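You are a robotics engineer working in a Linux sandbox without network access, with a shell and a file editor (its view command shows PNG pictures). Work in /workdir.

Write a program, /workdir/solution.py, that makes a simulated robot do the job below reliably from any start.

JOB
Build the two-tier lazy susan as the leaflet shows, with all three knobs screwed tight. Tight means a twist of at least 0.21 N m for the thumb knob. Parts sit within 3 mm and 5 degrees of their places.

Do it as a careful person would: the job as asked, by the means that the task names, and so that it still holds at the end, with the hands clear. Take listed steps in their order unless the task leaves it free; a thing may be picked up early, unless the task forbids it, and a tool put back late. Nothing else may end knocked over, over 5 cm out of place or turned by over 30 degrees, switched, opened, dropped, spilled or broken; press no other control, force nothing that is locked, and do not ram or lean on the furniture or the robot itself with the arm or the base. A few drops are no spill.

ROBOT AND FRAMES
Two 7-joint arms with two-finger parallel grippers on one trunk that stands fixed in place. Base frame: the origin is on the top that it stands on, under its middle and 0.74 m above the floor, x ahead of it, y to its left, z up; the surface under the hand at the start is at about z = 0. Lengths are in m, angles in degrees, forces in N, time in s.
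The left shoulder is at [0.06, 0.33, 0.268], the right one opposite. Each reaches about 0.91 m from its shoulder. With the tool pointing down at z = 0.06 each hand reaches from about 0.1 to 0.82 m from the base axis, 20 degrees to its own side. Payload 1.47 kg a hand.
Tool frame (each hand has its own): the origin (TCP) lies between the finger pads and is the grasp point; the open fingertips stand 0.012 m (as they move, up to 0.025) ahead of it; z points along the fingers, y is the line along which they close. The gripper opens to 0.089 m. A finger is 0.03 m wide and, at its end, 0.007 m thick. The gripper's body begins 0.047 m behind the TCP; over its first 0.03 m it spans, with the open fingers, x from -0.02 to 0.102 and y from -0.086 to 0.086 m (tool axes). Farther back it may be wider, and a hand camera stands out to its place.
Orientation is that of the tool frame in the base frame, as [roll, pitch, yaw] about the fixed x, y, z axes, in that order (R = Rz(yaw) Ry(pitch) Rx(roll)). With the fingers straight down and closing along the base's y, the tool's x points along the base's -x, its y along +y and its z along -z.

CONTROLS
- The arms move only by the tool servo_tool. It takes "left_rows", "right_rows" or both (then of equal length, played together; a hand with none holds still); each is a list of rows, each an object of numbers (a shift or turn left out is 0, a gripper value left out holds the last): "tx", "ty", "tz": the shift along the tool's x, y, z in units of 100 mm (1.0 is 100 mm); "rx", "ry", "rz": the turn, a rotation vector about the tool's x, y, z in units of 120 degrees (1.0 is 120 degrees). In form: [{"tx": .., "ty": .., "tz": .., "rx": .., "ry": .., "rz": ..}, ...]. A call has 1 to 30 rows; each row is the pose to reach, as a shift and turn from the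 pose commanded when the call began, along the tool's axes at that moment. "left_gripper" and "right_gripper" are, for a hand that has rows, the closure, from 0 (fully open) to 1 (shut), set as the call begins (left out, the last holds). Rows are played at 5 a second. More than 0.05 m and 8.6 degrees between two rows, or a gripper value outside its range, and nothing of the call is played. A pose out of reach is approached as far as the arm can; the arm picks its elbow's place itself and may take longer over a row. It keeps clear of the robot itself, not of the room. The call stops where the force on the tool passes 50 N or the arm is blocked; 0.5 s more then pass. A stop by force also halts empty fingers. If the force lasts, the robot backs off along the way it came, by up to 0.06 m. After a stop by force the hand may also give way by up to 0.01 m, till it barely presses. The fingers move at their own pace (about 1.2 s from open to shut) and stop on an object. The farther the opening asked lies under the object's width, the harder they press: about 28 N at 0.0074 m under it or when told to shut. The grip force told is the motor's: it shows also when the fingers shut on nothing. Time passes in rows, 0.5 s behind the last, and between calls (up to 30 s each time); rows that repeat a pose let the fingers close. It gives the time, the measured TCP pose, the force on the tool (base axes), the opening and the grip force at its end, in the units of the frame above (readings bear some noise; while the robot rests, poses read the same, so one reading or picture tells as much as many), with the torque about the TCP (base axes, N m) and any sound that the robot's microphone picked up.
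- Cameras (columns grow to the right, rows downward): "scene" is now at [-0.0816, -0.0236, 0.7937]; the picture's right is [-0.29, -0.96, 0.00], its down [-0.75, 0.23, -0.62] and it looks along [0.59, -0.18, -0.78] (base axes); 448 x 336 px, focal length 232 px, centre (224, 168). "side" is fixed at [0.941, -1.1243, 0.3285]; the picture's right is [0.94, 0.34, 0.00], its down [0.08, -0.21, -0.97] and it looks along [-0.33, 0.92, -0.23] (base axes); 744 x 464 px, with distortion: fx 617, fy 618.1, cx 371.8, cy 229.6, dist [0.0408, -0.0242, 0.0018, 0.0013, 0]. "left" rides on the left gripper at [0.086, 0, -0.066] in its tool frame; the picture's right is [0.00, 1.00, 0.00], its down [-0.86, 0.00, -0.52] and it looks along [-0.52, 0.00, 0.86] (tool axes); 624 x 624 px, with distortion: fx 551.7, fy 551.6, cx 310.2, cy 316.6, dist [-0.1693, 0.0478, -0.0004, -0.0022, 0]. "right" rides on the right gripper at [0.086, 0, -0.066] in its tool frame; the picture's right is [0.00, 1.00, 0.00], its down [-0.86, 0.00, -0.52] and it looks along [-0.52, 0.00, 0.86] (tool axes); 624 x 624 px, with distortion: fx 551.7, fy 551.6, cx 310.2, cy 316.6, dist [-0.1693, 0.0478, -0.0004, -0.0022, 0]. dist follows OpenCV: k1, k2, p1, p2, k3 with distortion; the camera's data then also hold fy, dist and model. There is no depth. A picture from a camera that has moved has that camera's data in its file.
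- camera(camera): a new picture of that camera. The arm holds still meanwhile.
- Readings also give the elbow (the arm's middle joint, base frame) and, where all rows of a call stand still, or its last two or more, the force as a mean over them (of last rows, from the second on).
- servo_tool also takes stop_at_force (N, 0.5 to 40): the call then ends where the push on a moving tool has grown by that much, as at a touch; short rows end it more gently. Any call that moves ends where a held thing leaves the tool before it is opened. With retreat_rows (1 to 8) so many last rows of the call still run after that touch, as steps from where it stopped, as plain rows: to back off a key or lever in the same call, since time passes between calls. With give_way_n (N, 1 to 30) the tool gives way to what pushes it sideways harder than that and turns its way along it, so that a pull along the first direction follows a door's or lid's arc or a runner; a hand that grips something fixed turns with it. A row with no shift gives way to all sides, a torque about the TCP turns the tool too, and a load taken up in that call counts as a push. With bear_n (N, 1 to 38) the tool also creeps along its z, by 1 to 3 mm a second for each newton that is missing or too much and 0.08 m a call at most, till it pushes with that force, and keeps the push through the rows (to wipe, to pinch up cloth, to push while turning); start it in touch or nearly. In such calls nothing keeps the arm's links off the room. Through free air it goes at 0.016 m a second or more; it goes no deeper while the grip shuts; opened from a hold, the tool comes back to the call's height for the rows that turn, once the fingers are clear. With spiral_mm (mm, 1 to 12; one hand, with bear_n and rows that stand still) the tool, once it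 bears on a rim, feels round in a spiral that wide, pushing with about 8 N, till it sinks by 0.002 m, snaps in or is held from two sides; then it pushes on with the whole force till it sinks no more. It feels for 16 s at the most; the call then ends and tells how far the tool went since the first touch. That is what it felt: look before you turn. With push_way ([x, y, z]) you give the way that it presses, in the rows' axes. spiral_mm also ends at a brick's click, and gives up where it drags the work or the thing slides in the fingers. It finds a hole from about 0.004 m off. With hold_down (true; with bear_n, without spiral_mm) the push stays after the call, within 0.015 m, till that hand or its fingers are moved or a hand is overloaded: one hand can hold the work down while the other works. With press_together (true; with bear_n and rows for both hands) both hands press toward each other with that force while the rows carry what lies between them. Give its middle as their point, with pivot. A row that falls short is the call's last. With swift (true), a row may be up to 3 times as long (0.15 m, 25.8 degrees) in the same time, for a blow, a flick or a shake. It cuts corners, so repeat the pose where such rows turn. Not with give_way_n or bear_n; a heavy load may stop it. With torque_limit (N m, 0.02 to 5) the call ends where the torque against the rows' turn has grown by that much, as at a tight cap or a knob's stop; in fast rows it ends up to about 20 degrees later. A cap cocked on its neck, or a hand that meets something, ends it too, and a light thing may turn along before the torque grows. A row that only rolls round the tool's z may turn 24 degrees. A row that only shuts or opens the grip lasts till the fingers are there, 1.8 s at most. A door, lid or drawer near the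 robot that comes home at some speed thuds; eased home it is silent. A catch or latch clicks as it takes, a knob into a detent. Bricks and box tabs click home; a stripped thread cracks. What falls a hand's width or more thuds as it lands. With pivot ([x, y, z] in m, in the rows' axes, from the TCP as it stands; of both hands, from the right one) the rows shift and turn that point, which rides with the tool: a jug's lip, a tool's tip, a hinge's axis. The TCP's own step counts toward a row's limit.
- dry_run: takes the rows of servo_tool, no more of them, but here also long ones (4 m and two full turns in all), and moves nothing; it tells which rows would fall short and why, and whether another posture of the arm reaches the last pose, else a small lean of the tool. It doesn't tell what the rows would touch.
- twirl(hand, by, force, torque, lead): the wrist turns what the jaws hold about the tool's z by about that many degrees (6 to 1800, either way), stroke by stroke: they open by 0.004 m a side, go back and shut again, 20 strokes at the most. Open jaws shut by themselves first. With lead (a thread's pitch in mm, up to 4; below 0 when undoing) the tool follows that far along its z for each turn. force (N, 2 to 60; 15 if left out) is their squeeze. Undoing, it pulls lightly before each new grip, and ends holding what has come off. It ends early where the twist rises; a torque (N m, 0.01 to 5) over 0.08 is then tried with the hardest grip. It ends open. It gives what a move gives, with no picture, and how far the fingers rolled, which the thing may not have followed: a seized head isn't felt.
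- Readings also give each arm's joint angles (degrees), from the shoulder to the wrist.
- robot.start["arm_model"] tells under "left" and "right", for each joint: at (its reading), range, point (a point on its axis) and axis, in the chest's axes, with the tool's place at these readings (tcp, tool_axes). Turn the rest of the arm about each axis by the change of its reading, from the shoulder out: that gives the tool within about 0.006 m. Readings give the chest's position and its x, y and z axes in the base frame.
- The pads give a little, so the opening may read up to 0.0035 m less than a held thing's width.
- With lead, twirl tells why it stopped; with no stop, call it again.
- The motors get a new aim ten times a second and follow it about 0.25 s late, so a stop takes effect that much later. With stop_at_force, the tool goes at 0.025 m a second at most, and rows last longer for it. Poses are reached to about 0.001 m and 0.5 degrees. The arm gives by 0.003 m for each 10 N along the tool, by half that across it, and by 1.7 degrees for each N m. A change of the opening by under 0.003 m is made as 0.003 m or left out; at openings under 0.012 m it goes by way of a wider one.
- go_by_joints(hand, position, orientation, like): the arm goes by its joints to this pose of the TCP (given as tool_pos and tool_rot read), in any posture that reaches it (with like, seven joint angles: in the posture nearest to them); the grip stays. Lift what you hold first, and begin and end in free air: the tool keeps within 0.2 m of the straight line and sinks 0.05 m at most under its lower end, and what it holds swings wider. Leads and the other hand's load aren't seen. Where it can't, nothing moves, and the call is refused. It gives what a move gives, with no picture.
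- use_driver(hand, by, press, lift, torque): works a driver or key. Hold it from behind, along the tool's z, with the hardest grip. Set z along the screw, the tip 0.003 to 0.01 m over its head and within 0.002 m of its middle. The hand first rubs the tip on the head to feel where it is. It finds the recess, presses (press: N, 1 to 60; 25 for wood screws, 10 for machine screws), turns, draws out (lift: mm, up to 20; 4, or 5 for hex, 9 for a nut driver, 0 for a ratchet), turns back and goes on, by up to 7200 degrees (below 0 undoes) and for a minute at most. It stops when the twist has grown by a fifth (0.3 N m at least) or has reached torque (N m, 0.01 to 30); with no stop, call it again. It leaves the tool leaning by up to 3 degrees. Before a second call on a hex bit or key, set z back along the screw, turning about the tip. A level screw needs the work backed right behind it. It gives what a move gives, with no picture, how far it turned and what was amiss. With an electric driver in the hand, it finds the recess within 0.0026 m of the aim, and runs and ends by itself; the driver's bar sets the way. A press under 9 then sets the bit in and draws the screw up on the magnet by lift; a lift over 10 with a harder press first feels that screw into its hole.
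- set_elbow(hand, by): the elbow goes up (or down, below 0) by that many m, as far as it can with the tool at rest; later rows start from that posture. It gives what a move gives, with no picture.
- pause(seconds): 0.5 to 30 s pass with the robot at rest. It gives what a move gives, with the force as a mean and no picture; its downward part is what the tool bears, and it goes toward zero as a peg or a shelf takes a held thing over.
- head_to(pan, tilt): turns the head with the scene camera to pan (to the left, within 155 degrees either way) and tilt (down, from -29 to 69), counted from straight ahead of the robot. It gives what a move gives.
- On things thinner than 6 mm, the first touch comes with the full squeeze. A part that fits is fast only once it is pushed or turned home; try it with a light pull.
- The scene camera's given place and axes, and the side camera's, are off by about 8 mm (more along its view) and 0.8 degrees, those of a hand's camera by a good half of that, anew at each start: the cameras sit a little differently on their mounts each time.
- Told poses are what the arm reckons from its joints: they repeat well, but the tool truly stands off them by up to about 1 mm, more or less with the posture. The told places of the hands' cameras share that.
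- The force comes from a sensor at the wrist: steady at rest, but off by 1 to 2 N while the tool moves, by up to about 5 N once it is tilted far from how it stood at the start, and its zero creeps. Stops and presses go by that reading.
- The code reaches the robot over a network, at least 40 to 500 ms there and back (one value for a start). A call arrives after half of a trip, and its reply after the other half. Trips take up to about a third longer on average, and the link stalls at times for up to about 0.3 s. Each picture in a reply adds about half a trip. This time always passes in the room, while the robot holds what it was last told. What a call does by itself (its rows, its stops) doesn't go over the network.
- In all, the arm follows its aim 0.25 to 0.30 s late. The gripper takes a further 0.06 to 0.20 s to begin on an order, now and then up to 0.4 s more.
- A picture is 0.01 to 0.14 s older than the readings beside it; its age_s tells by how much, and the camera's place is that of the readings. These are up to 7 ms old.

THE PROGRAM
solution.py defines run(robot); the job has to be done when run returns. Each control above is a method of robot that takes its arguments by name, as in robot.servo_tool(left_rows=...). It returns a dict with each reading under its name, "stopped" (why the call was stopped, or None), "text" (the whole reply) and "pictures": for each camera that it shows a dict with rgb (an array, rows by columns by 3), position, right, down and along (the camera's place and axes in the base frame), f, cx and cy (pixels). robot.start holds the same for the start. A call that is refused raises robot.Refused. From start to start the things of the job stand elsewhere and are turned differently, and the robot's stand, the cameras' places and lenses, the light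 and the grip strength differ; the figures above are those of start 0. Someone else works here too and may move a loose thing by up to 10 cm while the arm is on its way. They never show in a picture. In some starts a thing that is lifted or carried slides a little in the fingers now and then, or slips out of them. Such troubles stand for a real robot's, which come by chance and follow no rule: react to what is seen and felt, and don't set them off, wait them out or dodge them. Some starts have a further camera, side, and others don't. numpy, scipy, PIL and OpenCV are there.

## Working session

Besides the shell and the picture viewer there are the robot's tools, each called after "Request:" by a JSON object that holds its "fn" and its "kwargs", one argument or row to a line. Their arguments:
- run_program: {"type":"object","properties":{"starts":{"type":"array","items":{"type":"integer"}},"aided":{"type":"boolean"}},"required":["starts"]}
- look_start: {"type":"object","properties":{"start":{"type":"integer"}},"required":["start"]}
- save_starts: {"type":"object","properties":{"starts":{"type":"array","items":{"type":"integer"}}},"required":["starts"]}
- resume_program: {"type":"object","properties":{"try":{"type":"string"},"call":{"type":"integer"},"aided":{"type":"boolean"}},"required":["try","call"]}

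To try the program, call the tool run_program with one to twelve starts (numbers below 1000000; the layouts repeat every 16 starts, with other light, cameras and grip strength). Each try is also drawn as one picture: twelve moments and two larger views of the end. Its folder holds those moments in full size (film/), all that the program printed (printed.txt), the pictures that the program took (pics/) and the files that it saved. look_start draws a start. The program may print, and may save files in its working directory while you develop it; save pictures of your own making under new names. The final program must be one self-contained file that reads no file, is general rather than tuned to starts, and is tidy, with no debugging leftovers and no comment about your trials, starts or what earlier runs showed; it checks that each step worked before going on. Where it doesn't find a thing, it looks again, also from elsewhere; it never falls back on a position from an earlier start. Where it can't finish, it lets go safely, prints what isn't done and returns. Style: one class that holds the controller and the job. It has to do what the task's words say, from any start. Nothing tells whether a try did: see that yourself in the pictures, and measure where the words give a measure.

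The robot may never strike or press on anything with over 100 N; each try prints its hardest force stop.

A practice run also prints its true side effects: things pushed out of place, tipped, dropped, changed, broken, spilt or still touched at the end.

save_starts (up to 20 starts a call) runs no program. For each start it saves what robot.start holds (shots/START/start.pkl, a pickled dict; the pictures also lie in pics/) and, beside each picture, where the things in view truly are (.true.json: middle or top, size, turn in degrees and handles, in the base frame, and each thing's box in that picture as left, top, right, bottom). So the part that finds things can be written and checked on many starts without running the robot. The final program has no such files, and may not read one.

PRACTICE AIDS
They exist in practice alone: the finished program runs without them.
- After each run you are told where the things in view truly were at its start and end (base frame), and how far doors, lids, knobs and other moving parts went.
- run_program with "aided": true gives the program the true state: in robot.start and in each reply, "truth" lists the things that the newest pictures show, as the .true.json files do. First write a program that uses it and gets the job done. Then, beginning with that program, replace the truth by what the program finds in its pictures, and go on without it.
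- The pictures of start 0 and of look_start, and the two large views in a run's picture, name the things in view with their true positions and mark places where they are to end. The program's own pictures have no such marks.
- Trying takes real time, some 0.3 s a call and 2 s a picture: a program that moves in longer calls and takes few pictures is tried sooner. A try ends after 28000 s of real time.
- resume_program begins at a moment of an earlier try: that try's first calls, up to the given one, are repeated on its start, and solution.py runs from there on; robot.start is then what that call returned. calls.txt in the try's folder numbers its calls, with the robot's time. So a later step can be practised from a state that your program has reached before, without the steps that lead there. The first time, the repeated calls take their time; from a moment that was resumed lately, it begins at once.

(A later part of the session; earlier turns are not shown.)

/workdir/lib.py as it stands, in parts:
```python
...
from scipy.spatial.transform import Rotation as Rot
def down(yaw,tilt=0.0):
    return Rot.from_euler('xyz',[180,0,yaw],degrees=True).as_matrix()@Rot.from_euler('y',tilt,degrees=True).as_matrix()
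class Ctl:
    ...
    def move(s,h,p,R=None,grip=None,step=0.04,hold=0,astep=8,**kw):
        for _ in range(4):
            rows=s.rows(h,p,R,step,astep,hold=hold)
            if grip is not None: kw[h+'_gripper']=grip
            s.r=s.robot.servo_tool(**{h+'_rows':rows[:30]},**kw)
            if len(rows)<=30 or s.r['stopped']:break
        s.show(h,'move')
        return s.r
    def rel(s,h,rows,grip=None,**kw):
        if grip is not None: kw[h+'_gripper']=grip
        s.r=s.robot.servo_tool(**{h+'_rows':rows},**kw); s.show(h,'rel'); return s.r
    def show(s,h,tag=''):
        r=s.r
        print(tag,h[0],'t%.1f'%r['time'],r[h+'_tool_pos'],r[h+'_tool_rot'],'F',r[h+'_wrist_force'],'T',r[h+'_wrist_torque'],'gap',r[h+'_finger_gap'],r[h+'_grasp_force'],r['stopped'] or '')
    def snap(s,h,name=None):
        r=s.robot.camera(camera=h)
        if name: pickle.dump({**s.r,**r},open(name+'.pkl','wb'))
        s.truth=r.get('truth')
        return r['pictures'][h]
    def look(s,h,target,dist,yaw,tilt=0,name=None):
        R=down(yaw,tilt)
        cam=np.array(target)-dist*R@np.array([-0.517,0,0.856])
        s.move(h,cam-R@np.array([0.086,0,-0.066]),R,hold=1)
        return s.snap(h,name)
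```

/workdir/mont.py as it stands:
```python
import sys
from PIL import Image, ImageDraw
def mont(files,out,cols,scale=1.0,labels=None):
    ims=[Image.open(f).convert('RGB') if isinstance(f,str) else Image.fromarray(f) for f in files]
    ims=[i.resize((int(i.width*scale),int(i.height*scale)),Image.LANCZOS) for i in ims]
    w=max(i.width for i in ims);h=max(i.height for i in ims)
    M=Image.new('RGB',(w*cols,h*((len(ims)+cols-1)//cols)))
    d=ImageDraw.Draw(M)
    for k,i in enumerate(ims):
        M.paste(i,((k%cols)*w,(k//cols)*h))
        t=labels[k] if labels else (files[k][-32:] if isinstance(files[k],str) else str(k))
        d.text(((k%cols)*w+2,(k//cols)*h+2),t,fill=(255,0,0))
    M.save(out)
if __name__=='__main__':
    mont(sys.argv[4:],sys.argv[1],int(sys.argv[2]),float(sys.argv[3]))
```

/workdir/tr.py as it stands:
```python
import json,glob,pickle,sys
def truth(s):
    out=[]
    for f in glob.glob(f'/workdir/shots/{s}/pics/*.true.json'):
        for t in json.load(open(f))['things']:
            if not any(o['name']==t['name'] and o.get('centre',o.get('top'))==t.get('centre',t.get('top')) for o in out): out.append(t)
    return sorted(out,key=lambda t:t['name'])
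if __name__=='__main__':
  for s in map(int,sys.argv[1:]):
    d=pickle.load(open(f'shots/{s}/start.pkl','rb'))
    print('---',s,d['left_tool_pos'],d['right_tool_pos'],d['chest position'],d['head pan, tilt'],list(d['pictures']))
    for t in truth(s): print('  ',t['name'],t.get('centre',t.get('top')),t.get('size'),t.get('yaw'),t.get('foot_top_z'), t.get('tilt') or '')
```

Request:
{"fn": "run_program", "kwargs": {
  "starts": [0],
  "aided": true
}}

```text
start 0: the program ran to its end; ended at 40 s after 26 calls; force stops 0; side effects: none; picture: runs/004_start0/film.png
truly, at the start (base frame, m): lazy susan base middle [0.538, -0.164, 0.021], turned 109.0 degrees; ball ring middle [0.66, 0.025, 0.014], turned 90.0 degrees; lower tier middle [0.464, -0.532, 0.021], turned -66.0 degrees; square post middle [0.683, -0.347, 0.066], turned 91.0 degrees; square post middle [0.688, -0.412, 0.066], turned 91.0 degrees; square post middle [0.689, -0.477, 0.066], turned 91.0 degrees; upper tier middle [0.484, 0.203, 0.017], turned -91.0 degrees; thumb knob middle [0.66, 0.177, 0.024], turned 6.0 degrees; thumb knob middle [0.717, 0.217, 0.024], turned -18.0 degrees; thumb knob middle [0.488, 0.007, 0.024], turned 93.0 degrees; lazy susan leaflet middle [0.256, -0.152, 0.133], turned 83.0 degrees; upper tier board middle [0.575, 0.11, 0.005], turned 90.0 degrees; small yellow t-shirt middle [0.352, 0.411, 0.032], its own corners (two of the hem, then the upper outer ends) [[0.431, 0.415, 0.001], [0.359, 0.407, 0.001], [0.303, 0.509, 0.001], [0.407, 0.334, 0.001]], the middle of its top edge [0.268, 0.434, 0.005], 21% lying open; lower tier board middle [0.579, -0.458, 0.011], turned 91.0 degrees
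truly, at the end (base frame, m): lazy susan base middle [0.538, -0.164, 0.021], turned 109.0 degrees; ball ring middle [0.66, 0.025, 0.014], turned 90.0 degrees; lower tier middle [0.464, -0.532, 0.021], turned -66.0 degrees; square post middle [0.683, -0.347, 0.066], turned 91.0 degrees; square post middle [0.688, -0.412, 0.066], turned 91.0 degrees; square post middle [0.689, -0.477, 0.066], turned 91.0 degrees; upper tier middle [0.484, 0.203, 0.017], turned -91.0 degrees; thumb knob middle [0.66, 0.177, 0.024], turned 6.0 degrees; thumb knob middle [0.717, 0.217, 0.024], turned -18.0 degrees; thumb knob middle [0.488, 0.007, 0.024], turned 93.0 degrees; lower tier board middle [0.579, -0.458, 0.011], turned 91.0 degrees; upper tier board middle [0.575, 0.11, 0.005], turned 90.0 degrees; small yellow t-shirt middle [0.352, 0.411, 0.032], its own corners (two of the hem, then the upper outer ends) [[0.431, 0.415, 0.001], [0.359, 0.407, 0.001], [0.303, 0.509, 0.001], [0.407, 0.334, 0.001]], the middle of its top edge [0.268, 0.434, 0.005], 21% lying open; lazy susan leaflet middle [0.256, -0.152, 0.133], turned 83.0 degrees
move r t3.2 [0.4501, -0.2497, 0.3601] [179.9, 0.2, 89.9] F [-0.5, 0.3, -0.1] T [-0.04, -0.06, 0.0] gap 0.0888 0.0 
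move r t6.3 [0.48, -0.1702, 0.3297] [180.0, 0.3, 0.2] F [0.1, 0.0, -0.1] T [-0.01, 0.01, 0.0] gap 0.0888 0.0 
move r t8.0 [0.5215, -0.1843, 0.3406] [-179.7, 24.7, -6.9] F [-0.2, 0.0, 0.0] T [-0.01, -0.03, 0.0] gap 0.0888 0.0 
move r t10.2 [0.3594, -0.2725, 0.2864] [179.9, 24.9, -7.0] F [0.0, 0.2, 0.0] T [-0.03, -0.01, 0.01] gap 0.0888 0.1 
move r t12.6 [0.3814, -0.0719, 0.2866] [179.8, 24.9, -7.0] F [0.1, -0.2, 0.0] T [0.0, 0.01, -0.02] gap 0.0888 0.0 
move r t14.4 [0.3993, -0.0701, 0.1912] [-179.7, 15.5, -7.0] F [-0.2, 0.0, 0.1] T [-0.01, -0.03, 0.0] gap 0.0888 0.0 
move r t17.0 [0.3786, -0.2693, 0.1922] [179.9, 14.9, -7.2] F [-0.2, 0.1, -0.1] T [-0.01, -0.03, 0.0] gap 0.0888 0.0 
move r t20.6 [0.5009, -0.2007, 0.2499] [179.7, 0.0, 90.3] F [-0.3, 0.1, -0.5] T [-0.01, -0.04, 0.0] gap 0.0888 0.1 
move r t23.1 [0.5133, -0.1491, 0.1423] [-179.8, -0.3, 149.7] F [-0.2, -0.1, 0.1] T [0.02, -0.03, 0.0] gap 0.0888 0.0 
move r t26.3 [0.4224, -0.5089, 0.1767] [-180.0, -0.1, 149.9] F [-0.1, 0.3, 0.0] T [-0.05, -0.02, 0.0] gap 0.0888 0.1 
move r t28.9 [0.499, -0.4499, 0.25] [179.9, 0.3, 150.3] F [-0.1, 0.1, 0.0] T [-0.02, -0.02, 0.0] gap 0.0888 0.1 
move r t31.8 [0.5985, -0.3954, 0.2041] [-179.8, 20.0, 170.1] F [0.1, 0.1, 0.3] T [0.0, 0.05, 0.0] gap 0.0888 0.0 
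move l t34.6 [0.6326, 0.0249, 0.1368] [180.0, -0.1, 179.9] F [0.1, 0.6, 0.2] T [-0.1, 0.0, -0.01] gap 0.0888 0.1 
move l t36.8 [0.6418, 0.1779, 0.1365] [180.0, 0.0, 179.9] F [0.3, 0.1, 0.0] T [-0.01, 0.03, 0.0] gap 0.0888 0.1 
move l t39.2 [0.435, 0.2017, 0.1702] [-179.9, 0.3, -179.6] F [0.2, 0.1, 0.1] T [-0.02, 0.03, -0.01] gap 0.0888 0.2
```

```bash
cd /workdir; python3 - <<'E'
import pickle
from mont import mont
g=lambda n:list(pickle.load(open(f'runs/004_start0/{n}.pkl','rb'))['pictures'].values())[0]['rgb']
mont([g(f'leaf{i}')[::-1,::-1] for i in range(5)],'v/a.png',3)
mont([g(n) for n in 'base lower posts ring knob upper'.split()],'v/b.png',3)
E
```

```text
(no output)
```

View /workdir/v/a.png

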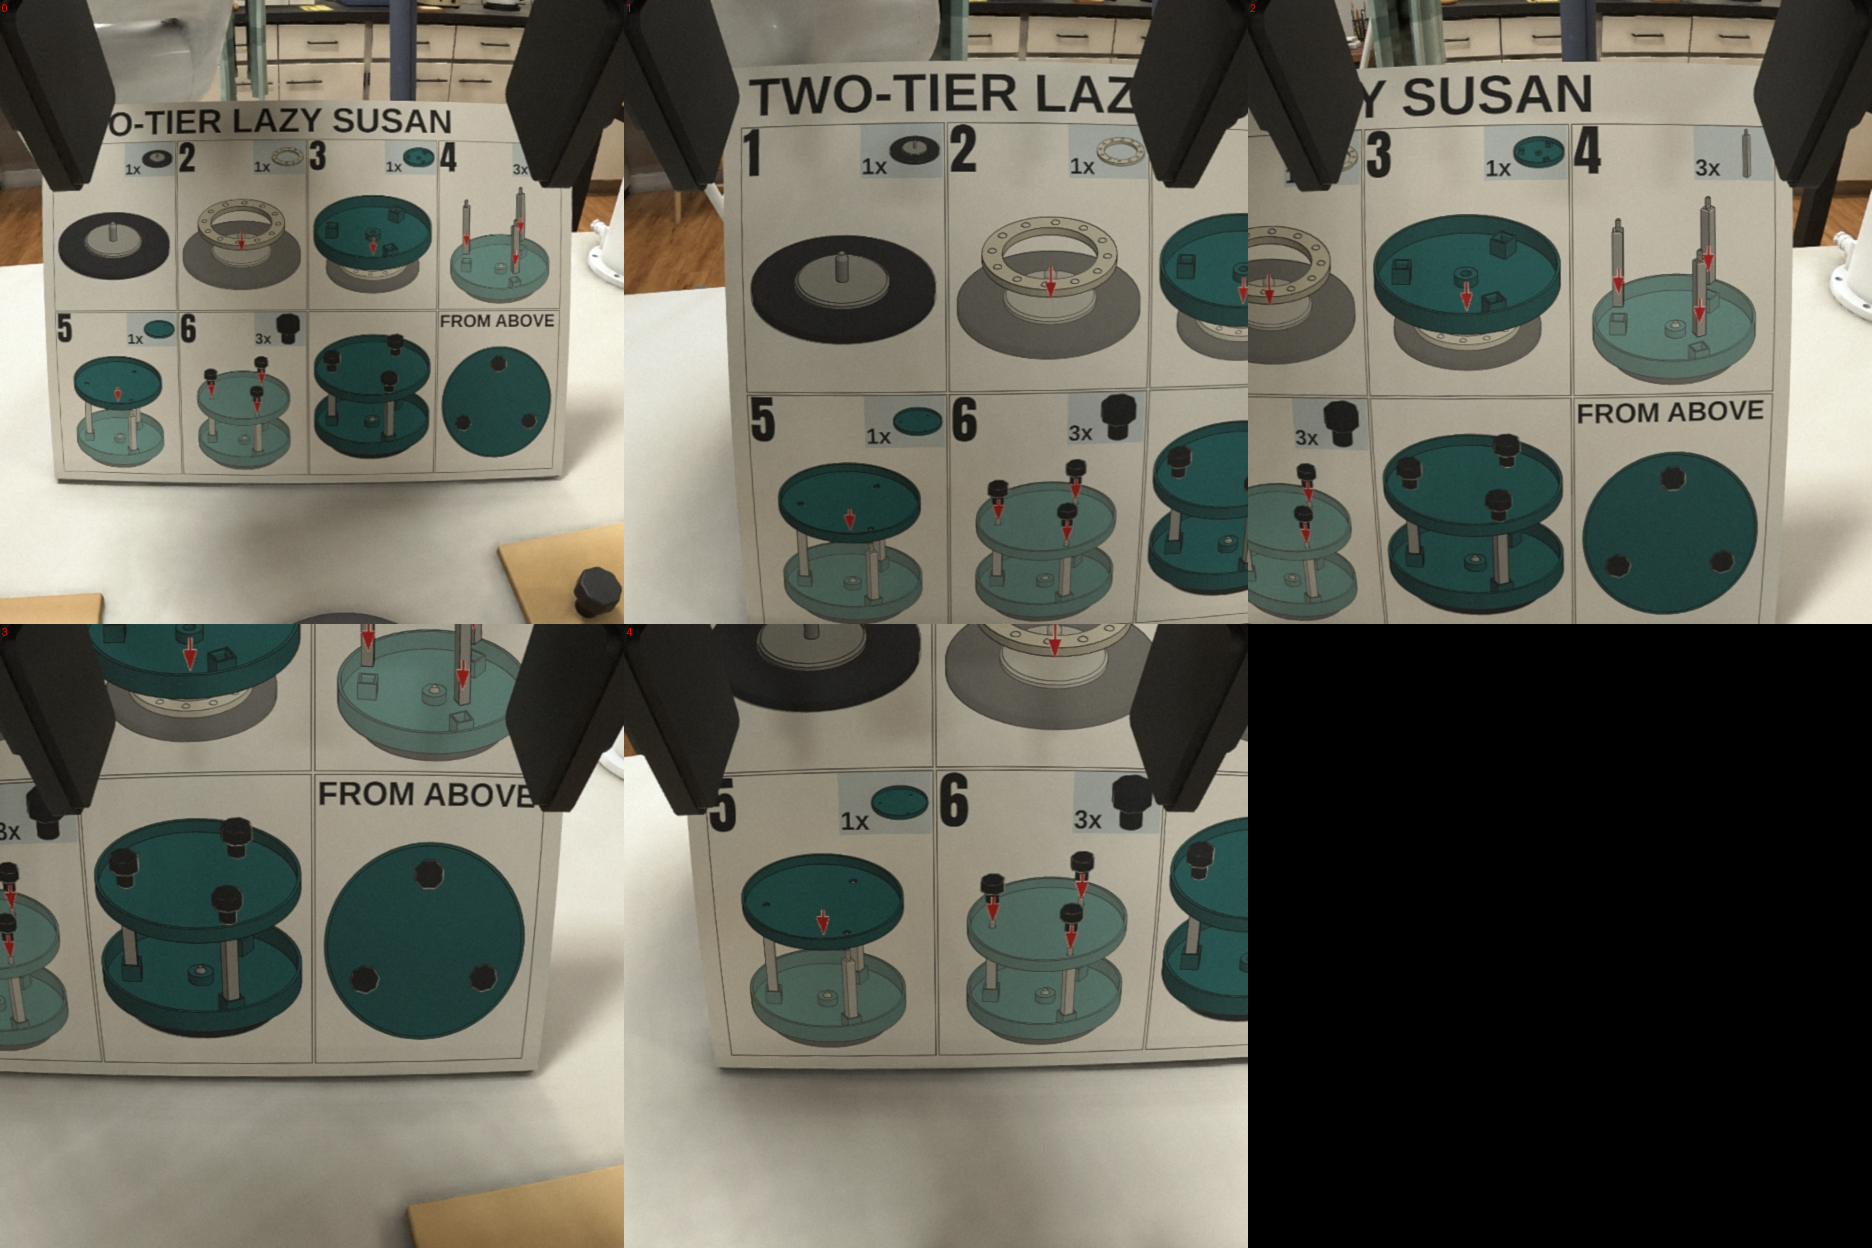

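View /workdir/v/b.png

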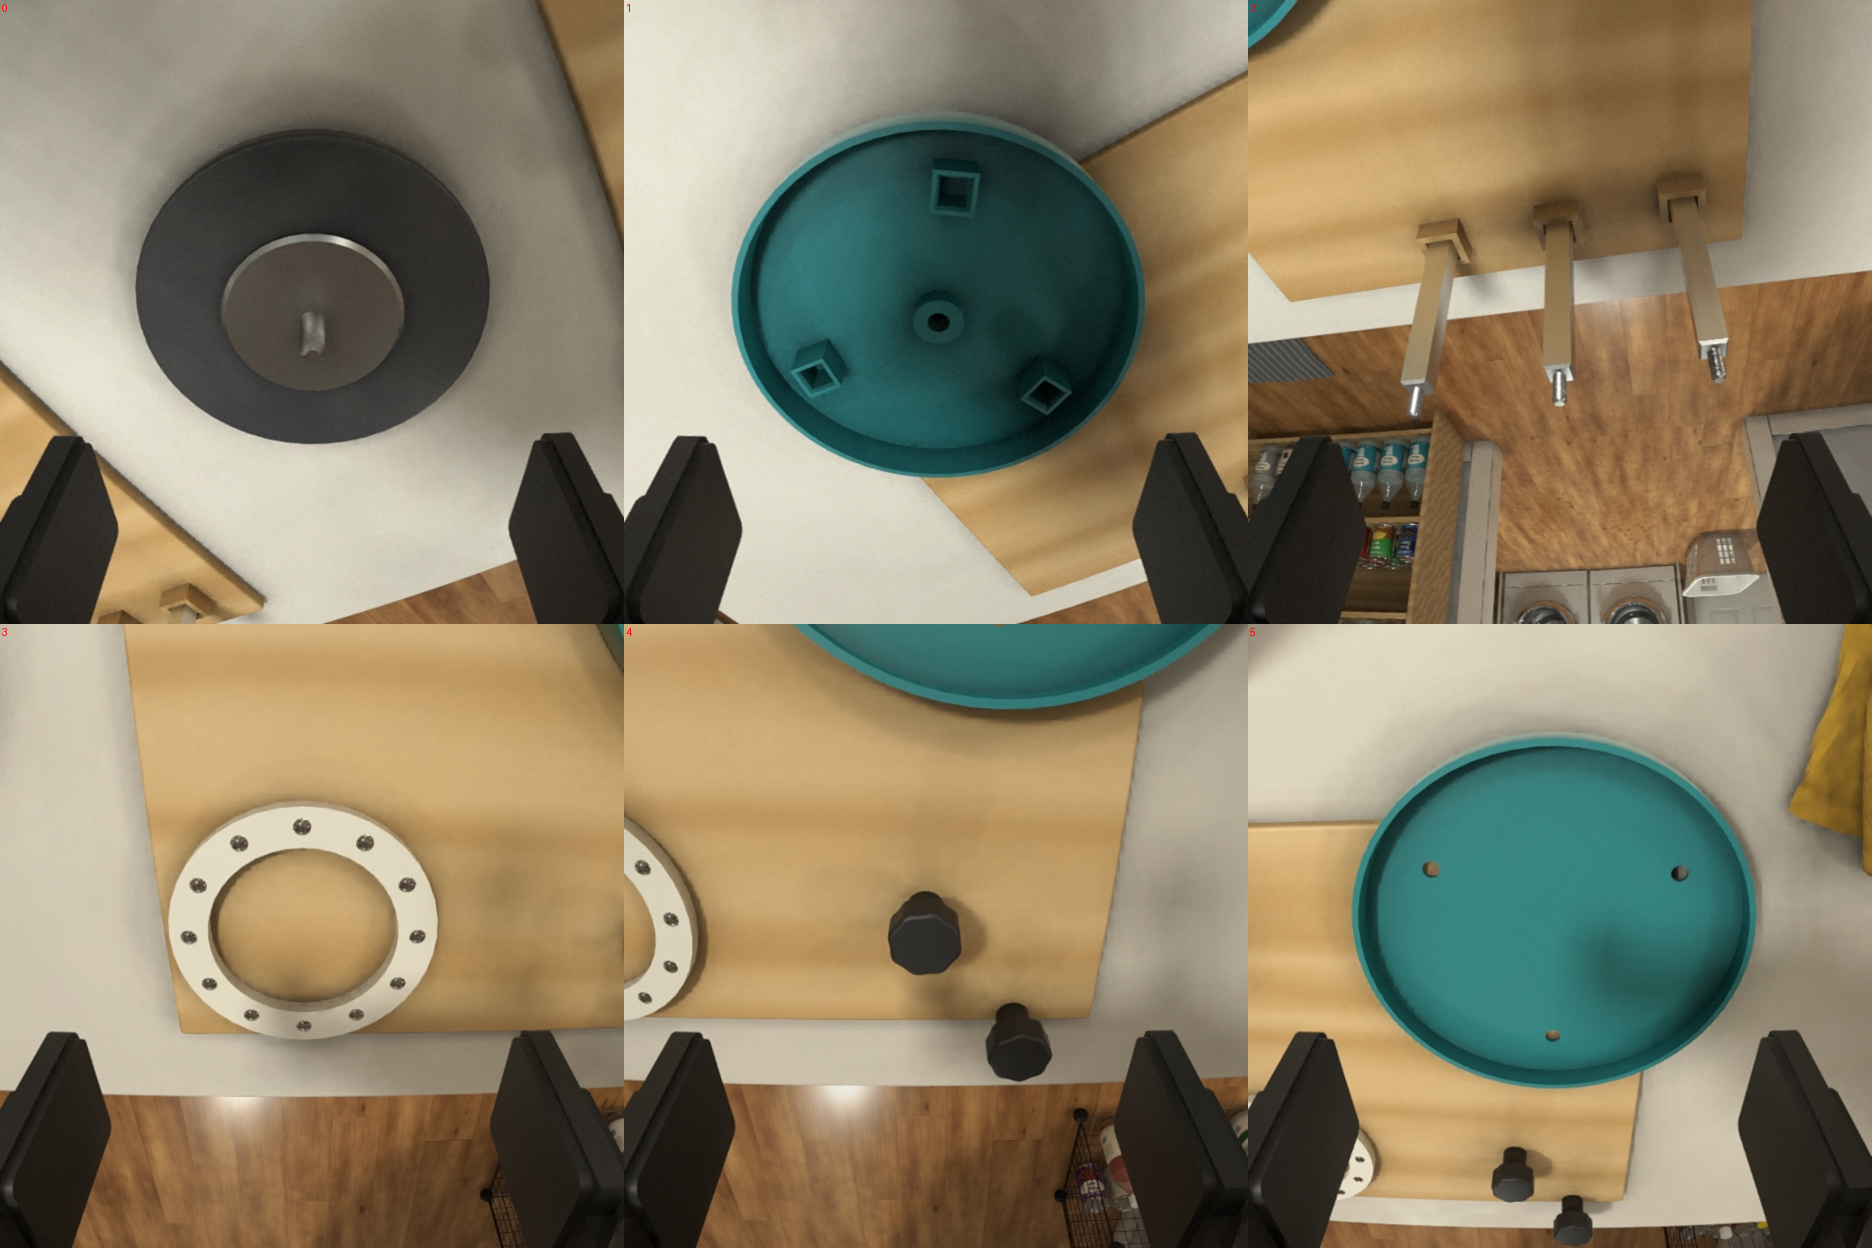

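```bash
cd /workdir; python3 - <<'E'
import pickle,numpy as np
from scipy.spatial.transform import Rotation as Rot
np.set_printoptions(precision=2,suppress=True,linewidth=200)
def m(d,h):
    P=d['pictures'][h];R=Rot.from_euler('xyz',d[h+'_tool_rot'],degrees=True).as_matrix()
    C=np.c_[P['right'],P['down'],P['along']]
    return R.T@(P['position']-d[h+'_tool_pos'])*1000,Rot.from_matrix(R.T@C).as_euler('xyz',degrees=True),P['f'],P['cx'],P['cy'],P.get('dist',[0])[0],P['rgb'].shape[:2],P.get('model')
for s in range(0,20,2):
    d=pickle.load(open(f'shots/{s}/start.pkl','rb'))
    for h in('left','right')[:1+(s<5)]: print(s,h,*m(d,h))
for n in 'leaf0 leaf3 base lower posts ring knob upper'.split():
    d=pickle.load(open(f'runs/004_start0/{n}.pkl','rb'));h=list(d['pictures'])[0];print(n,h,*m(d,h)[:2])
print(d['truth'])
print([(s,pickle.load(open(f'shots/{s}/start.pkl','rb'))['pictures']['scene']['f']) for s in range(20)])
E
```

```text
0 left [ 87.1    0.25 -66.8 ] [-31.12  -0.08  89.91] 551.7 310.2 316.6 -0.1693 (624, 624) radial
0 right [ 85.9   -0.05 -67.1 ] [-31.16  -0.09  89.93] 551.7 310.2 316.6 -0.1693 (624, 624) radial
2 left [ 85.68  -0.3  -67.25] [-31.08   0.02  90.01] 551.7 310.2 316.6 -0.1693 (624, 624) radial
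2 right [ 87.1   -0.65 -67.6 ] [-31.17   0.06  89.98] 551.7 310.2 316.6 -0.1693 (624, 624) radial
4 left [ 85.9  -0.6 -67.3] [-31.16   0.02  90.09] 551.7 310.2 316.6 -0.1693 (624, 624) radial
4 right [ 87.    0.4 -67.7] [-31.15   0.06  90.11] 551.7 310.2 316.6 -0.1693 (624, 624) radial
6 left [ 86.3  -0.1 -66.8] [-31.11   0.01  90.  ] 551.7 310.2 316.6 -0.1693 (624, 624) radial
8 left [ 86.4  -0.6 -66.9] [-31.11  -0.01  90.01] 551.7 310.2 316.6 -0.1693 (624, 624) radial
10 left [ 86.1  -0.4 -67.1] [-31.21  -0.09  89.94] 551.7 310.2 316.6 -0.1693 (624, 624) radial
12 left [ 86.1   0.4 -66.6] [-31.14  -0.02  90.02] 551.7 310.2 316.6 -0.1693 (624, 624) radial
14 left [ 86.2   0.1 -66.9] [-31.19   0.02  89.99] 551.7 310.2 316.6 -0.1693 (624, 624) radial
16 left [ 86.9  -0.2 -66.8] [-31.09  -0.03  90.1 ] 551.7 310.2 316.6 -0.1693 (624, 624) radial
18 left [ 86.18   0.15 -67.05] [-31.1    0.05  89.93] 551.7 310.2 316.6 -0.1693 (624, 624) radial
leaf0 right [ 86.4   -0.17 -67.48] [-31.13   0.08  89.95]
leaf3 right [ 86.6    0.09 -67.19] [-31.08   0.05  89.96]
base right [ 85.85   0.19 -67.15] [-31.2   -0.02  90.03]
lower right [ 85.95   0.52 -67.25] [-31.14  -0.09  89.92]
posts right [ 85.64   0.31 -66.82] [-31.11  -0.01  89.93]
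ring left [ 87.32   0.25 -66.85] [-31.21  -0.06  89.91]
knob left [ 87.    -0.05 -66.7 ] [-31.15  -0.07  89.88]
upper left [ 86.35  -0.01 -66.95] [-31.11  -0.05  89.93]
[{'name': 'lazy susan base', 'centre': [0.538, -0.164, 0.021], 'size': [0.15, 0.15, 0.041], 'yaw': 109.0, 'tilt': 0, 'foot_top_z': [0.0, 0.041]}, {'name': 'ball ring', 'centre': [0.66, 0.025, 0.014], 'size': [0.11, 0.11, 0.01], 'yaw': 90.0, 'tilt': 0, 'foot_top_z': [0.009, 0.019]}, {'name': 'lower tier', 'centre': [0.464, -0.532, 0.021], 'size': [0.19, 0.19, 0.024], 'yaw': -66.0, 'tilt': 0, 'foot_top_z': [0.009, 0.033]}, {'name': 'square post', 'centre': [0.683, -0.347, 0.066], 'size': [0.012, 0.012, 0.114], 'yaw': 91.0, 'tilt': 0, 'foot_top_z': [0.009, 0.123]}, {'name': 'square post', 'centre': [0.688, -0.412, 0.066], 'size': [0.012, 0.012, 0.114], 'yaw': 91.0, 'tilt': 0, 'foot_top_z': [0.009, 0.123]}, {'name': 'square post', 'centre': [0.689, -0.477, 0.066], 'size': [0.012, 0.012, 0.114], 'yaw': 91.0, 'tilt': 0, 'foot_top_z': [0.009, 0.123]}, {'name': 'upper tier', 'centre': [0.484, 0.203, 0.017], 'size': [0.19, 0.19, 0.016], 'yaw': -91.0, 'tilt': 0, 'foot_top_z': [0.009, 0.025]}, {'name': 'thumb knob', 'centre': [0.66, 0.177, 0.024], 'size': [0.028, 0.028, 0.03], 'yaw': 6.0, 'tilt': 0, 'foot_top_z': [0.009, 0.039]}, {'name': 'thumb knob', 'centre': [0.717, 0.217, 0.024], 'size': [0.028, 0.028, 0.03], 'yaw': -18.0, 'tilt': 0, 'foot_top_z': [0.009, 0.039]}, {'name': 'thumb knob', 'centre': [0.488, 0.007, 0.024], 'size': [0.028, 0.028, 0.03], 'yaw': 93.0, 'tilt': 0, 'foot_top_z': [0.009, 0.039]}, {'name': 'lower tier board', 'centre': [0.579, -0.458, 0.011], 'size': [0.29, 0.29, 0.021], 'yaw': 91.0, 'tilt': 0, 'foot_top_z': [0.0, 0.021]}, {'name': 'upper tier board', 'centre': [0.575, 0.11, 0.005], 'size':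 [0.29, 0.29, 0.009], 'yaw': 90.0, 'tilt': 0, 'foot_top_z': [0.0, 0.009]}, {'name': 'small yellow t-shirt', 'centre': [0.352, 0.411, 0.032], 'corners': [[0.453, 0.36, 0.004], [0.305, 0.528, 0.008], [0.253, 0.455, 0.002], [0.423, 0.311, 0.003]], 'top_z': 0.111, 'own_corners': [[0.431, 0.415, 0.001], [0.359, 0.407, 0.001], [0.303, 0.509, 0.001], [0.407, 0.334, 0.001]], 'lies_open': 0.21, 'neck': [0.268, 0.434, 0.005]}, {'name': 'lazy susan leaflet', 'centre': [0.256, -0.152, 0.133], 'size': [0.42, 0.193, 0.265], 'yaw': 83.0, 'tilt': 0, 'foot_top_z': [0.0, 0.265]}]
[(0, 231.6), (1, 186.9), (2, 221.2), (3, 167.3), (4, 187.1), (5, 193.2), (6, 198.5), (7, 175.8), (8, 169.7), (9, 182.1), (10, 184.3), (11, 220.2), (12, 215.6), (13, 185.1), (14, 183.6), (15, 193.2), (16, 219.0), (17, 221.5), (18, 186.1), (19, 208.8)]
```

```bash
cd /workdir; python3 - <<'E'
s=open('lib.py').read()
s=s.replace("def down(","def print(*a):\n    open('log.txt','a').write(' '.join(map(str,a))+'\\n')\ndef down(",1)
s=s.replace("r['stopped'] or '')","r['stopped'] or '',{k:v for k,v in r.items() if not k.startswith(('left','right','chest','head')) and k not in('stopped','text','time','truth','pictures','arm_model')} or '')")
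open('lib.py','w').write(s)
E
cat > e2.py <<'E'
def run(robot):
    c=Ctl(robot)
    B=np.array([0.538,-0.164,0.02])
    c.move('left',[0.45,0.25,0.3],down(180))
    c.move('right',[0.5,-0.25,0.3],down(150))
    for i,(yaw,d,t) in enumerate([(170,0.2,0),(90,0.2,0),(0,0.2,0),(45,0.28,0),(90,0.2,25),(90,0.2,-30)]):
        c.look('right',B,d,yaw,t,f'base{i}')
    c.move('right',[0.45,-0.4,0.25],down(90))
    L=np.array([0.464,-0.532,0.02])
    for i,(yaw,d,t) in enumerate([(170,0.22,0),(90,0.22,0),(0,0.22,0),(-60,0.28,0),(90,0.22,25),(90,0.22,-30)]):
        c.look('right',L,d,yaw,t,f'lower{i}')
    c.move('right',[0.5,-0.45,0.25],down(150))
    P=np.array([0.688,-0.412,0.08])
    for i,(yaw,d,t) in enumerate([(180,0.22,0),(135,0.22,0),(90,0.24,0),(0,0.22,0),(45,0.22,20)]):
        c.look('right',P,d,yaw,t,f'posts{i}')
    c.move('right',[0.3,-0.55,0.2],down(90))
    c.move('right',[0.28,-0.6,0.06],down(90))
    for g in (0,0.2,0.4,0.6,0.7,0.8,0.9,1.0):
        c.rel('right',[{}],grip=g); c.snap('right',f'gap{g}')
    c.rel('right',[{'tz':0.45}],stop_at_force=3); print(c.r['text'])
    c.rel('right',[{}]*3)
    c.rel('right',[{'tz':-0.1}]*3,grip=0.5)
    c.rel('right',[{'tz':0.02*k} for k in range(1,11)],stop_at_force=3)
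    c.rel('right',[{'tz':-0.4}]*2,grip=0)
    for i,(yaw,d,t) in enumerate([(180,0.2,0),(270,0.2,0),(350,0.2,0),(270,0.2,25),(270,0.2,-30)]):
        c.look('left',[0.66,0.025,0.015],d,yaw,t,f'ring{i}')
    for i,(yaw,d,t) in enumerate([(270,0.16,-30),(350,0.16,0),(270,0.16,25),(180,0.16,0),(180,0.16,-30)]):
        c.look('left',[0.66,0.177,0.025],d,yaw,t,f'knob{i}')
    for i,(yaw,d,t) in enumerate([(180,0.22,0),(270,0.22,0),(350,0.22,0),(270,0.22,25),(270,0.22,-30)]):
        c.look('left',[0.484,0.203,0.015],d,yaw,t,f'upper{i}')
    r=robot.dry_run(left_rows=[{'rz':1},{'rz':2},{'rz':3},{'tx':-8}]); print(r)
E
cat lib.py e2.py > solution.py
```

```text
(no output)
```

Request:
{"fn": "run_program", "kwargs": {
  "starts": [0],
  "aided": true
}}

```text
start 0: the program ran to its end; ended at 131 s after 92 calls; force stops 0; side effects: airer is still touched; picture: runs/005_start0/film.png
truly, at the start (base frame, m): lazy susan base middle [0.538, -0.164, 0.021], turned 109.0 degrees; ball ring middle [0.66, 0.025, 0.014], turned 90.0 degrees; lower tier middle [0.464, -0.532, 0.021], turned -66.0 degrees; square post middle [0.683, -0.347, 0.066], turned 91.0 degrees; square post middle [0.688, -0.412, 0.066], turned 91.0 degrees; square post middle [0.689, -0.477, 0.066], turned 91.0 degrees; upper tier middle [0.484, 0.203, 0.017], turned -91.0 degrees; thumb knob middle [0.66, 0.177, 0.024], turned 6.0 degrees; thumb knob middle [0.717, 0.217, 0.024], turned -18.0 degrees; thumb knob middle [0.488, 0.007, 0.024], turned 93.0 degrees; lazy susan leaflet middle [0.256, -0.152, 0.133], turned 83.0 degrees; upper tier board middle [0.575, 0.11, 0.005], turned 90.0 degrees; small yellow t-shirt middle [0.352, 0.411, 0.032], its own corners (two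 of the hem, then the upper outer ends) [[0.431, 0.415, 0.001], [0.359, 0.407, 0.001], [0.303, 0.509, 0.001], [0.407, 0.334, 0.001]], the middle of its top edge [0.268, 0.434, 0.005], 21% lying open; lower tier board middle [0.579, -0.458, 0.011], turned 91.0 degrees
truly, at the end (base frame, m): lazy susan base middle [0.538, -0.164, 0.021], turned 109.0 degrees; ball ring middle [0.66, 0.025, 0.014], turned 90.0 degrees; lower tier middle [0.464, -0.532, 0.021], turned -66.0 degrees; square post middle [0.683, -0.347, 0.066], turned 91.0 degrees; square post middle [0.688, -0.412, 0.066], turned 91.0 degrees; square post middle [0.689, -0.477, 0.066], turned 91.0 degrees; upper tier middle [0.484, 0.203, 0.017], turned -91.0 degrees; thumb knob middle [0.66, 0.177, 0.024], turned 6.0 degrees; thumb knob middle [0.717, 0.217, 0.024], turned -18.0 degrees; thumb knob middle [0.488, 0.007, 0.024], turned 93.0 degrees; upper tier board middle [0.575, 0.11, 0.005], turned 90.0 degrees; lower tier board middle [0.579, -0.458, 0.011], turned 91.0 degrees; small yellow t-shirt middle [0.352, 0.411, 0.032], its own corners (two of the hem, then the upper outer ends) [[0.431, 0.415, 0.001], [0.359, 0.407, 0.001], [0.303, 0.509, 0.001], [0.407, 0.334, 0.001]], the middle of its top edge [0.268, 0.434, 0.005], 21% lying open; lazy susan leaflet middle [0.256, -0.152, 0.133], turned 83.0 degrees
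```

```bash
cd /workdir; tail -n +22 runs/005*/log.txt | grep -v -E "^(left|chest|head|move l)" | cut -c1-700
```

```text
move r t61.8 [0.4003, -0.5153, 0.2013] [177.9, -5.3, 78.5] F [0.1, -0.3, 0.3] T [0.02, 0.02, 0.01] gap 0.0888 0.1 stopped in row 9 (right hand): the arm was blocked; the commanded pose is now the measured one {'the right upper arm leant on something, up to 64 N': '', 'hardest press of base, trunk or arm so far': '33 N', 'stops so far': 1, 'stopped in row 9 (right hand)': 'the arm was blocked; the commanded pose is now the measured one'}
move r t62.9 [0.387, -0.5237, 0.1855] [178.6, -4.5, 79.2] F [0.0, 0.0, 0.0] T [0.0, 0.0, 0.01] gap 0.0888 0.1 stopped in row 3 (right hand): the arm was blocked; the commanded pose is now the measured one {'the right upper arm leant on something, up to 17 N': '', 'hardest press of base, trunk or arm so far': '33 N', 'stops so far': 2, 'stopped in row 3 (right hand)': 'the arm was blocked; the commanded pose is now the measured one'}
rel r t63.8 [0.387, -0.5236, 0.1855] [178.6, -4.4, 79.3] F [0.0, -0.1, -0.1] T [0.02, 0.0, 0.0] gap 0.0888 0.0  {'the right upper arm leant on something, up to 5 N': '', 'hardest press of base, trunk or arm so far': '33 N', 'stops so far': 2}
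rel r t65.4 [0.387, -0.5236, 0.1855] [178.6, -4.4, 79.3] F [0.0, 0.1, 0.0] T [-0.01, 0.0, 0.0] gap 0.0708 0.1  {'the right upper arm leant on something, up to 5 N': '', 'hardest press of base, trunk or arm so far': '33 N', 'stops so far': 2}
rel r t67.0 [0.387, -0.5236, 0.1854] [178.6, -4.4, 79.3] F [0.0, 0.1, 0.0] T [-0.01, 0.0, 0.0] gap 0.0528 0.0  {'the right upper arm leant on something, up to 5 N': '', 'hardest press of base, trunk or arm so far': '33 N', 'stops so far': 2}
rel r t68.6 [0.3871, -0.5238, 0.1862] [178.6, -4.4, 79.3] F [0.2, 0.1, -0.1] T [-0.01, 0.02, 0.0] gap 0.036 0.1  {'the right upper arm leant on something, up to 6 N': '', 'hardest press of base, trunk or arm so far': '33 N', 'stops so far': 2}
rel r t70.2 [0.3872, -0.5238, 0.1861] [178.6, -4.4, 79.3] F [0.2, 0.0, -0.1] T [0.0, 0.02, 0.0] gap 0.0269 0.1  {'the right upper arm leant on something, up to 8 N': '', 'hardest press of base, trunk or arm so far': '33 N', 'stops so far': 2}
rel r t71.9 [0.3872, -0.5238, 0.186] [178.6, -4.4, 79.3] F [0.2, 0.0, 0.0] T [0.01, 0.02, 0.0] gap 0.018 0.0  {'the right upper arm leant on something, up to 5 N': '', 'hardest press of base, trunk or arm so far': '33 N', 'stops so far': 2}
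rel r t73.5 [0.3872, -0.5238, 0.186] [178.6, -4.4, 79.3] F [0.0, 0.0, 0.0] T [0.0, -0.01, 0.0] gap 0.0079 0.0  {'the right upper arm leant on something, up to 5 N': '', 'hardest press of base, trunk or arm so far': '33 N', 'stops so far': 2}
rel r t75.0 [0.3872, -0.5238, 0.1859] [178.6, -4.4, 79.3] F [-0.1, 0.0, 0.0] T [0.0, -0.01, 0.0] gap 0.0 22.2  {'hardest press of base, trunk or arm so far': '33 N', 'stops so far': 2}
rel r t78.1 [0.3888, -0.5201, 0.1425] [178.6, -4.4, 79.3] F [-0.1, 0.2, -0.1] T [-0.03, -0.02, 0.0] gap 0.0 22.4 stopped in row 1 (right hand): the force on the tool changed by as much as was asked; the commanded pose now lies on the row's line, as far along as the tool got {'the right upper arm leant on something, up to 20 N': '', 'hardest press of base, trunk or arm so far': '33 N', 'stops so far': 2, 'stopped in row 1 (right hand)': "the force on the tool changed by as much as was asked; the commanded pose now lies on the row's line, as far along as the tool got"}
time: 78.1
right_tool_pos: [0.3888, -0.5201, 0.1425]
right_tool_rot: [178.6, -4.4, 79.3]
right_wrist_force: [-0.1, 0.2, -0.1]
right_wrist_torque: [-0.03, -0.02, 0.0]
right_finger_gap: 0.0
right_grasp_force: 22.4
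right_joint angles: [59.7, -77.7, -73.5, 136.5, -66.5, 88.7, -60.9]
right_elbow: [-0.0391, -0.5999, 0.3451]
right joints allow a turn about the tool's z of: [280.0, -120.0]
the right upper arm leant on something, up to 20 N
hardest press of base, trunk or arm so far: 33 N
stops so far: 2
stopped in row 1 (right hand): the force on the tool changed by as much as was asked; the commanded pose now lies on the row's line, as far along as the tool got
rel r t79.4 [0.3889, -0.5201, 0.1424] [178.6, -4.4, 79.3] F [-0.1, 0.1, 0.0] T [-0.01, -0.02, 0.0] gap 0.0 22.7  {'the right upper arm leant on something, up to 9 N': '', 'hardest press of base, trunk or arm so far': '33 N', 'stops so far': 2}
rel r t81.3 [0.3884, -0.5214, 0.1527] [178.5, -4.4, 79.4] F [-0.3, 0.1, 0.1] T [-0.02, -0.04, -0.01] gap 0.0439 0.1  {'the right upper arm leant on something, up to 9 N': '', 'hardest press of base, trunk or arm so far': '33 N', 'stops so far': 2}
rel r t84.0 [0.389, -0.5199, 0.1332] [178.6, -4.4, 79.4] F [-0.3, 0.0, 0.3] T [0.0, -0.03, 0.0] gap 0.0439 0.0  {'the right upper arm leant on something, up to 9 N': '', 'hardest press of base, trunk or arm so far': '33 N', 'stops so far': 2}
rel r t85.6 [0.3879, -0.5226, 0.1729] [178.5, -4.3, 79.5] F [-0.3, -0.2, 0.1] T [0.03, -0.05, -0.01] gap 0.0888 0.1  {'the right upper arm leant on something, up to 19 N': '', 'hardest press of base, trunk or arm so far': '33 N', 'stops so far': 2}
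{'stopped': None, 'text': 'left hand would fall short: row 2, 3, 4 (row 2: joint 7 at its end (1 is at the shoulder); short by 0.001 m and 74.0 degrees; another posture of the arm reaches the last pose)', 'left hand would fall short': 'row 2, 3, 4 (row 2: joint 7 at its end (1 is at the shoulder); short by 0.001 m and 74.0 degrees; another posture of the arm reaches the last pose)', 'truth': [{'name': 'lazy susan base', 'centre': [0.538, -0.164, 0.021], 'size': [0.15, 0.15, 0.041], 'yaw': 109.0, 'tilt': 0, 'foot_top_z': [0.0, 0.041]}, {'name': 'ball ring', 'centre': [0.66, 0.025, 0.014], 'size': [0.11, 0.11, 0.01], 'yaw': 90.0, 'tilt': 0, 'foot_top_z': [0.009, 0.019]}, {'name': 'lower tier',
```

```bash
cd /workdir; ls runs/005*/film; python3 - <<'E'
import pickle,glob,os
for pre,n,h in (('base',6,'right'),('lower',6,'right'),('posts',5,'right'),('ring',5,'left'),('knob',5,'left'),('upper',5,'left')):
  for i in range(n):
    d=pickle.load(open(f'runs/005_start0/{pre}{i}.pkl','rb'));print(pre,i,[round(x) for x in d[h+'_joint angles']],[round(x,2) for x in d[h+'_elbow']],d['stopped'] or '')
E
python3 -c "
from PIL import Image
i=Image.open('/workdir/runs/005_start0/film.png');print(i.size)"
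```

```text
00_0s.png
01_13s.png
02_23s.png
03_36s.png
04_46s.png
05_59s.png
06_65s.png
07_78s.png
08_92s.png
09_106s.png
10_121s.png
11_131s.png
base 0 [138, -26, -113, 120, -31, 54, -128] [0.2, -0.39, 0.52] 
base 1 [155, -23, -130, 115, -22, 52, -54] [0.21, -0.36, 0.53] 
base 2 [156, -23, -134, 113, -21, 52, 34] [0.21, -0.36, 0.52] 
base 3 [156, -29, -124, 98, -26, 67, -6] [0.23, -0.36, 0.51] 
base 4 [116, -42, -103, 124, -24, 44, -65] [0.2, -0.49, 0.48] 
base 5 [176, -49, -123, 90, -57, 93, -25] [0.3, -0.3, 0.44] 
lower 0 [72, -75, -76, 127, -70, 92, -148] [0.02, -0.61, 0.35] 
lower 1 [76, -65, -81, 125, -64, 82, -68] [0.05, -0.6, 0.4] 
lower 2 [80, -50, -91, 119, -55, 72, 13] [0.07, -0.56, 0.46] 
lower 3 [79, -39, -94, 111, -42, 72, 59] [0.07, -0.52, 0.49] 
lower 4 [76, -80, -83, 107, -53, 92, -85] [0.04, -0.62, 0.33] 
lower 5 [95, -52, -86, 134, -80, 89, -41] [0.13, -0.55, 0.45] 
posts 0 [125, -70, -85, 79, -71, 98, -154] [0.26, -0.53, 0.37] 
posts 1 [128, -66, -89, 77, -67, 96, -109] [0.27, -0.51, 0.39] 
posts 2 [134, -64, -93, 69, -64, 96, -66] [0.28, -0.48, 0.4] 
posts 3 [140, -62, -105, 58, -58, 93, 16] [0.3, -0.46, 0.39] 
posts 4 [111, -70, -88, 91, -62, 74, -24] [0.2, -0.57, 0.37] 
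ring 0 [41, 45, -21, 72, 16, 66, -161] [0.26, 0.18, 0.44] 
ring 1 [46, 54, -34, 60, 28, 73, -74] [0.26, 0.16, 0.4] 
ring 2 [47, 60, -44, 54, 38, 78, 2] [0.27, 0.15, 0.38] 
ring 3 [37, 42, -26, 83, 48, 60, -98] [0.26, 0.21, 0.46] 
ring 4 [40, 73, -31, 24, 18, 92, -62] [0.3, 0.16, 0.31] 
knob 0 [52, 60, -46, 66, 11, 76, -73] [0.26, 0.14, 0.38] 
knob 1 [52, 50, -53, 87, 42, 65, -19] [0.24, 0.16, 0.43] 
knob 2 [28, 40, -31, 91, 52, 64, -116] [0.27, 0.25, 0.46] 
knob 3 [31, 40, -23, 86, 17, 58, -175] [0.26, 0.23, 0.46] 
knob 4 [39, 24, -24, 127, -6, 3, -154] [0.2, 0.24, 0.52] 
upper 0 [35, -3, -18, 136, -1, 47, -161] [0.1, 0.32, 0.56] 
upper 1 [35, 4, -15, 129, 1, 48, -70] [0.13, 0.3, 0.56] 
upper 2 [35, 7, -19, 125, 3, 49, 4] [0.14, 0.29, 0.55] 
upper 3 [25, 1, -22, 134, 34, 49, -111] [0.11, 0.33, 0.56] 
upper 4 [47, 24, -11, 108, -21, 68, -42] [0.18, 0.22, 0.52] 
(1280, 1000)
```

View /workdir/runs/005_start0/film.png

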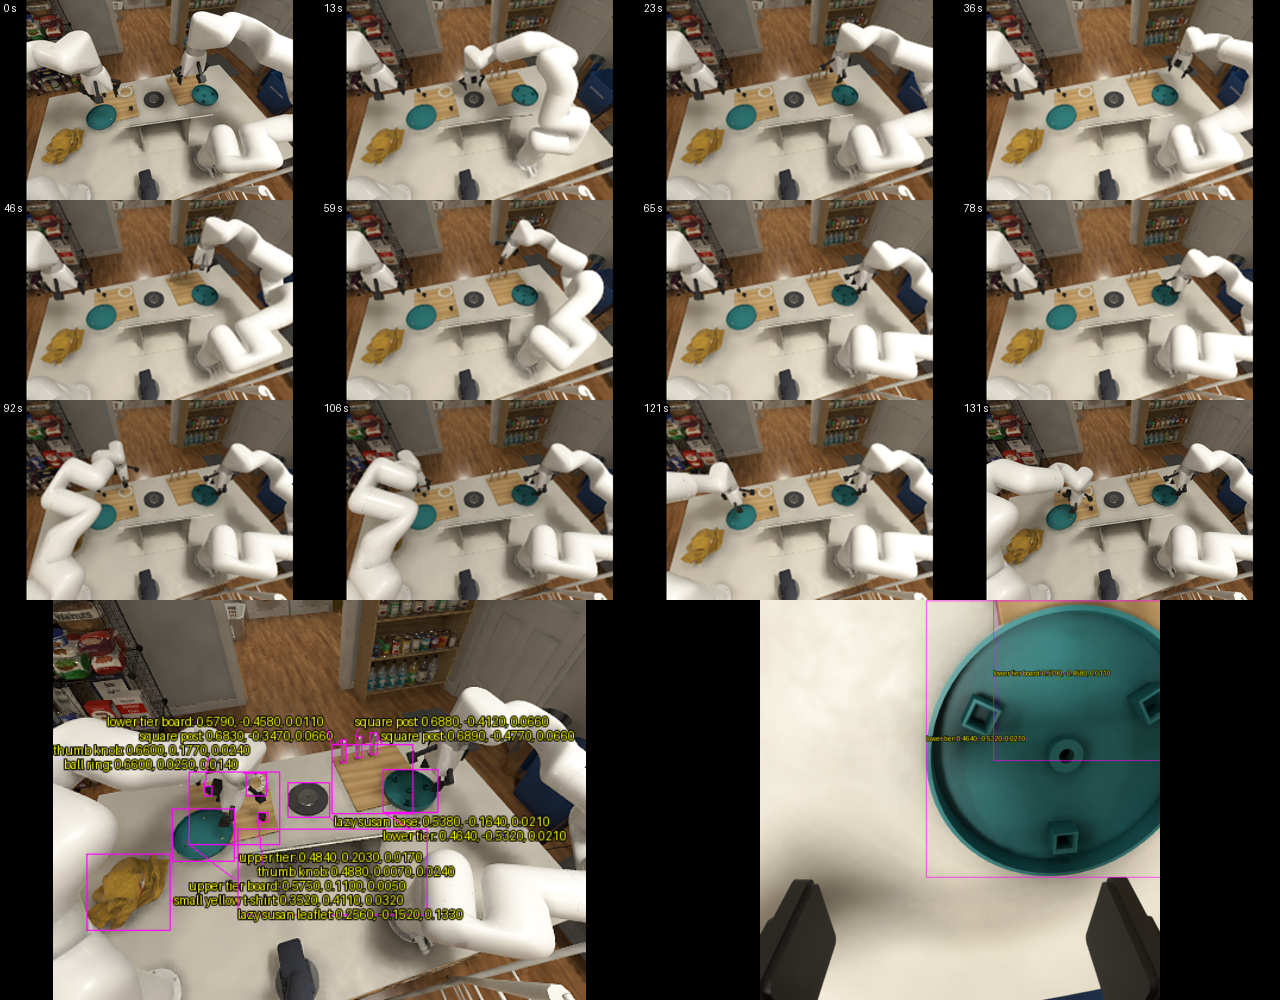

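```bash
cd /workdir
python3 - <<'E'
import pickle
from mont import mont
g=lambda n:list(pickle.load(open(f'runs/005_start0/{n}.pkl','rb'))['pictures'].values())[0]['rgb']
mont([g(n) for n in 'base5 lower5 posts3 ring4 knob4 gap0.8'.split()],'v/b.png',3)
E
```

```text
(no output)
```

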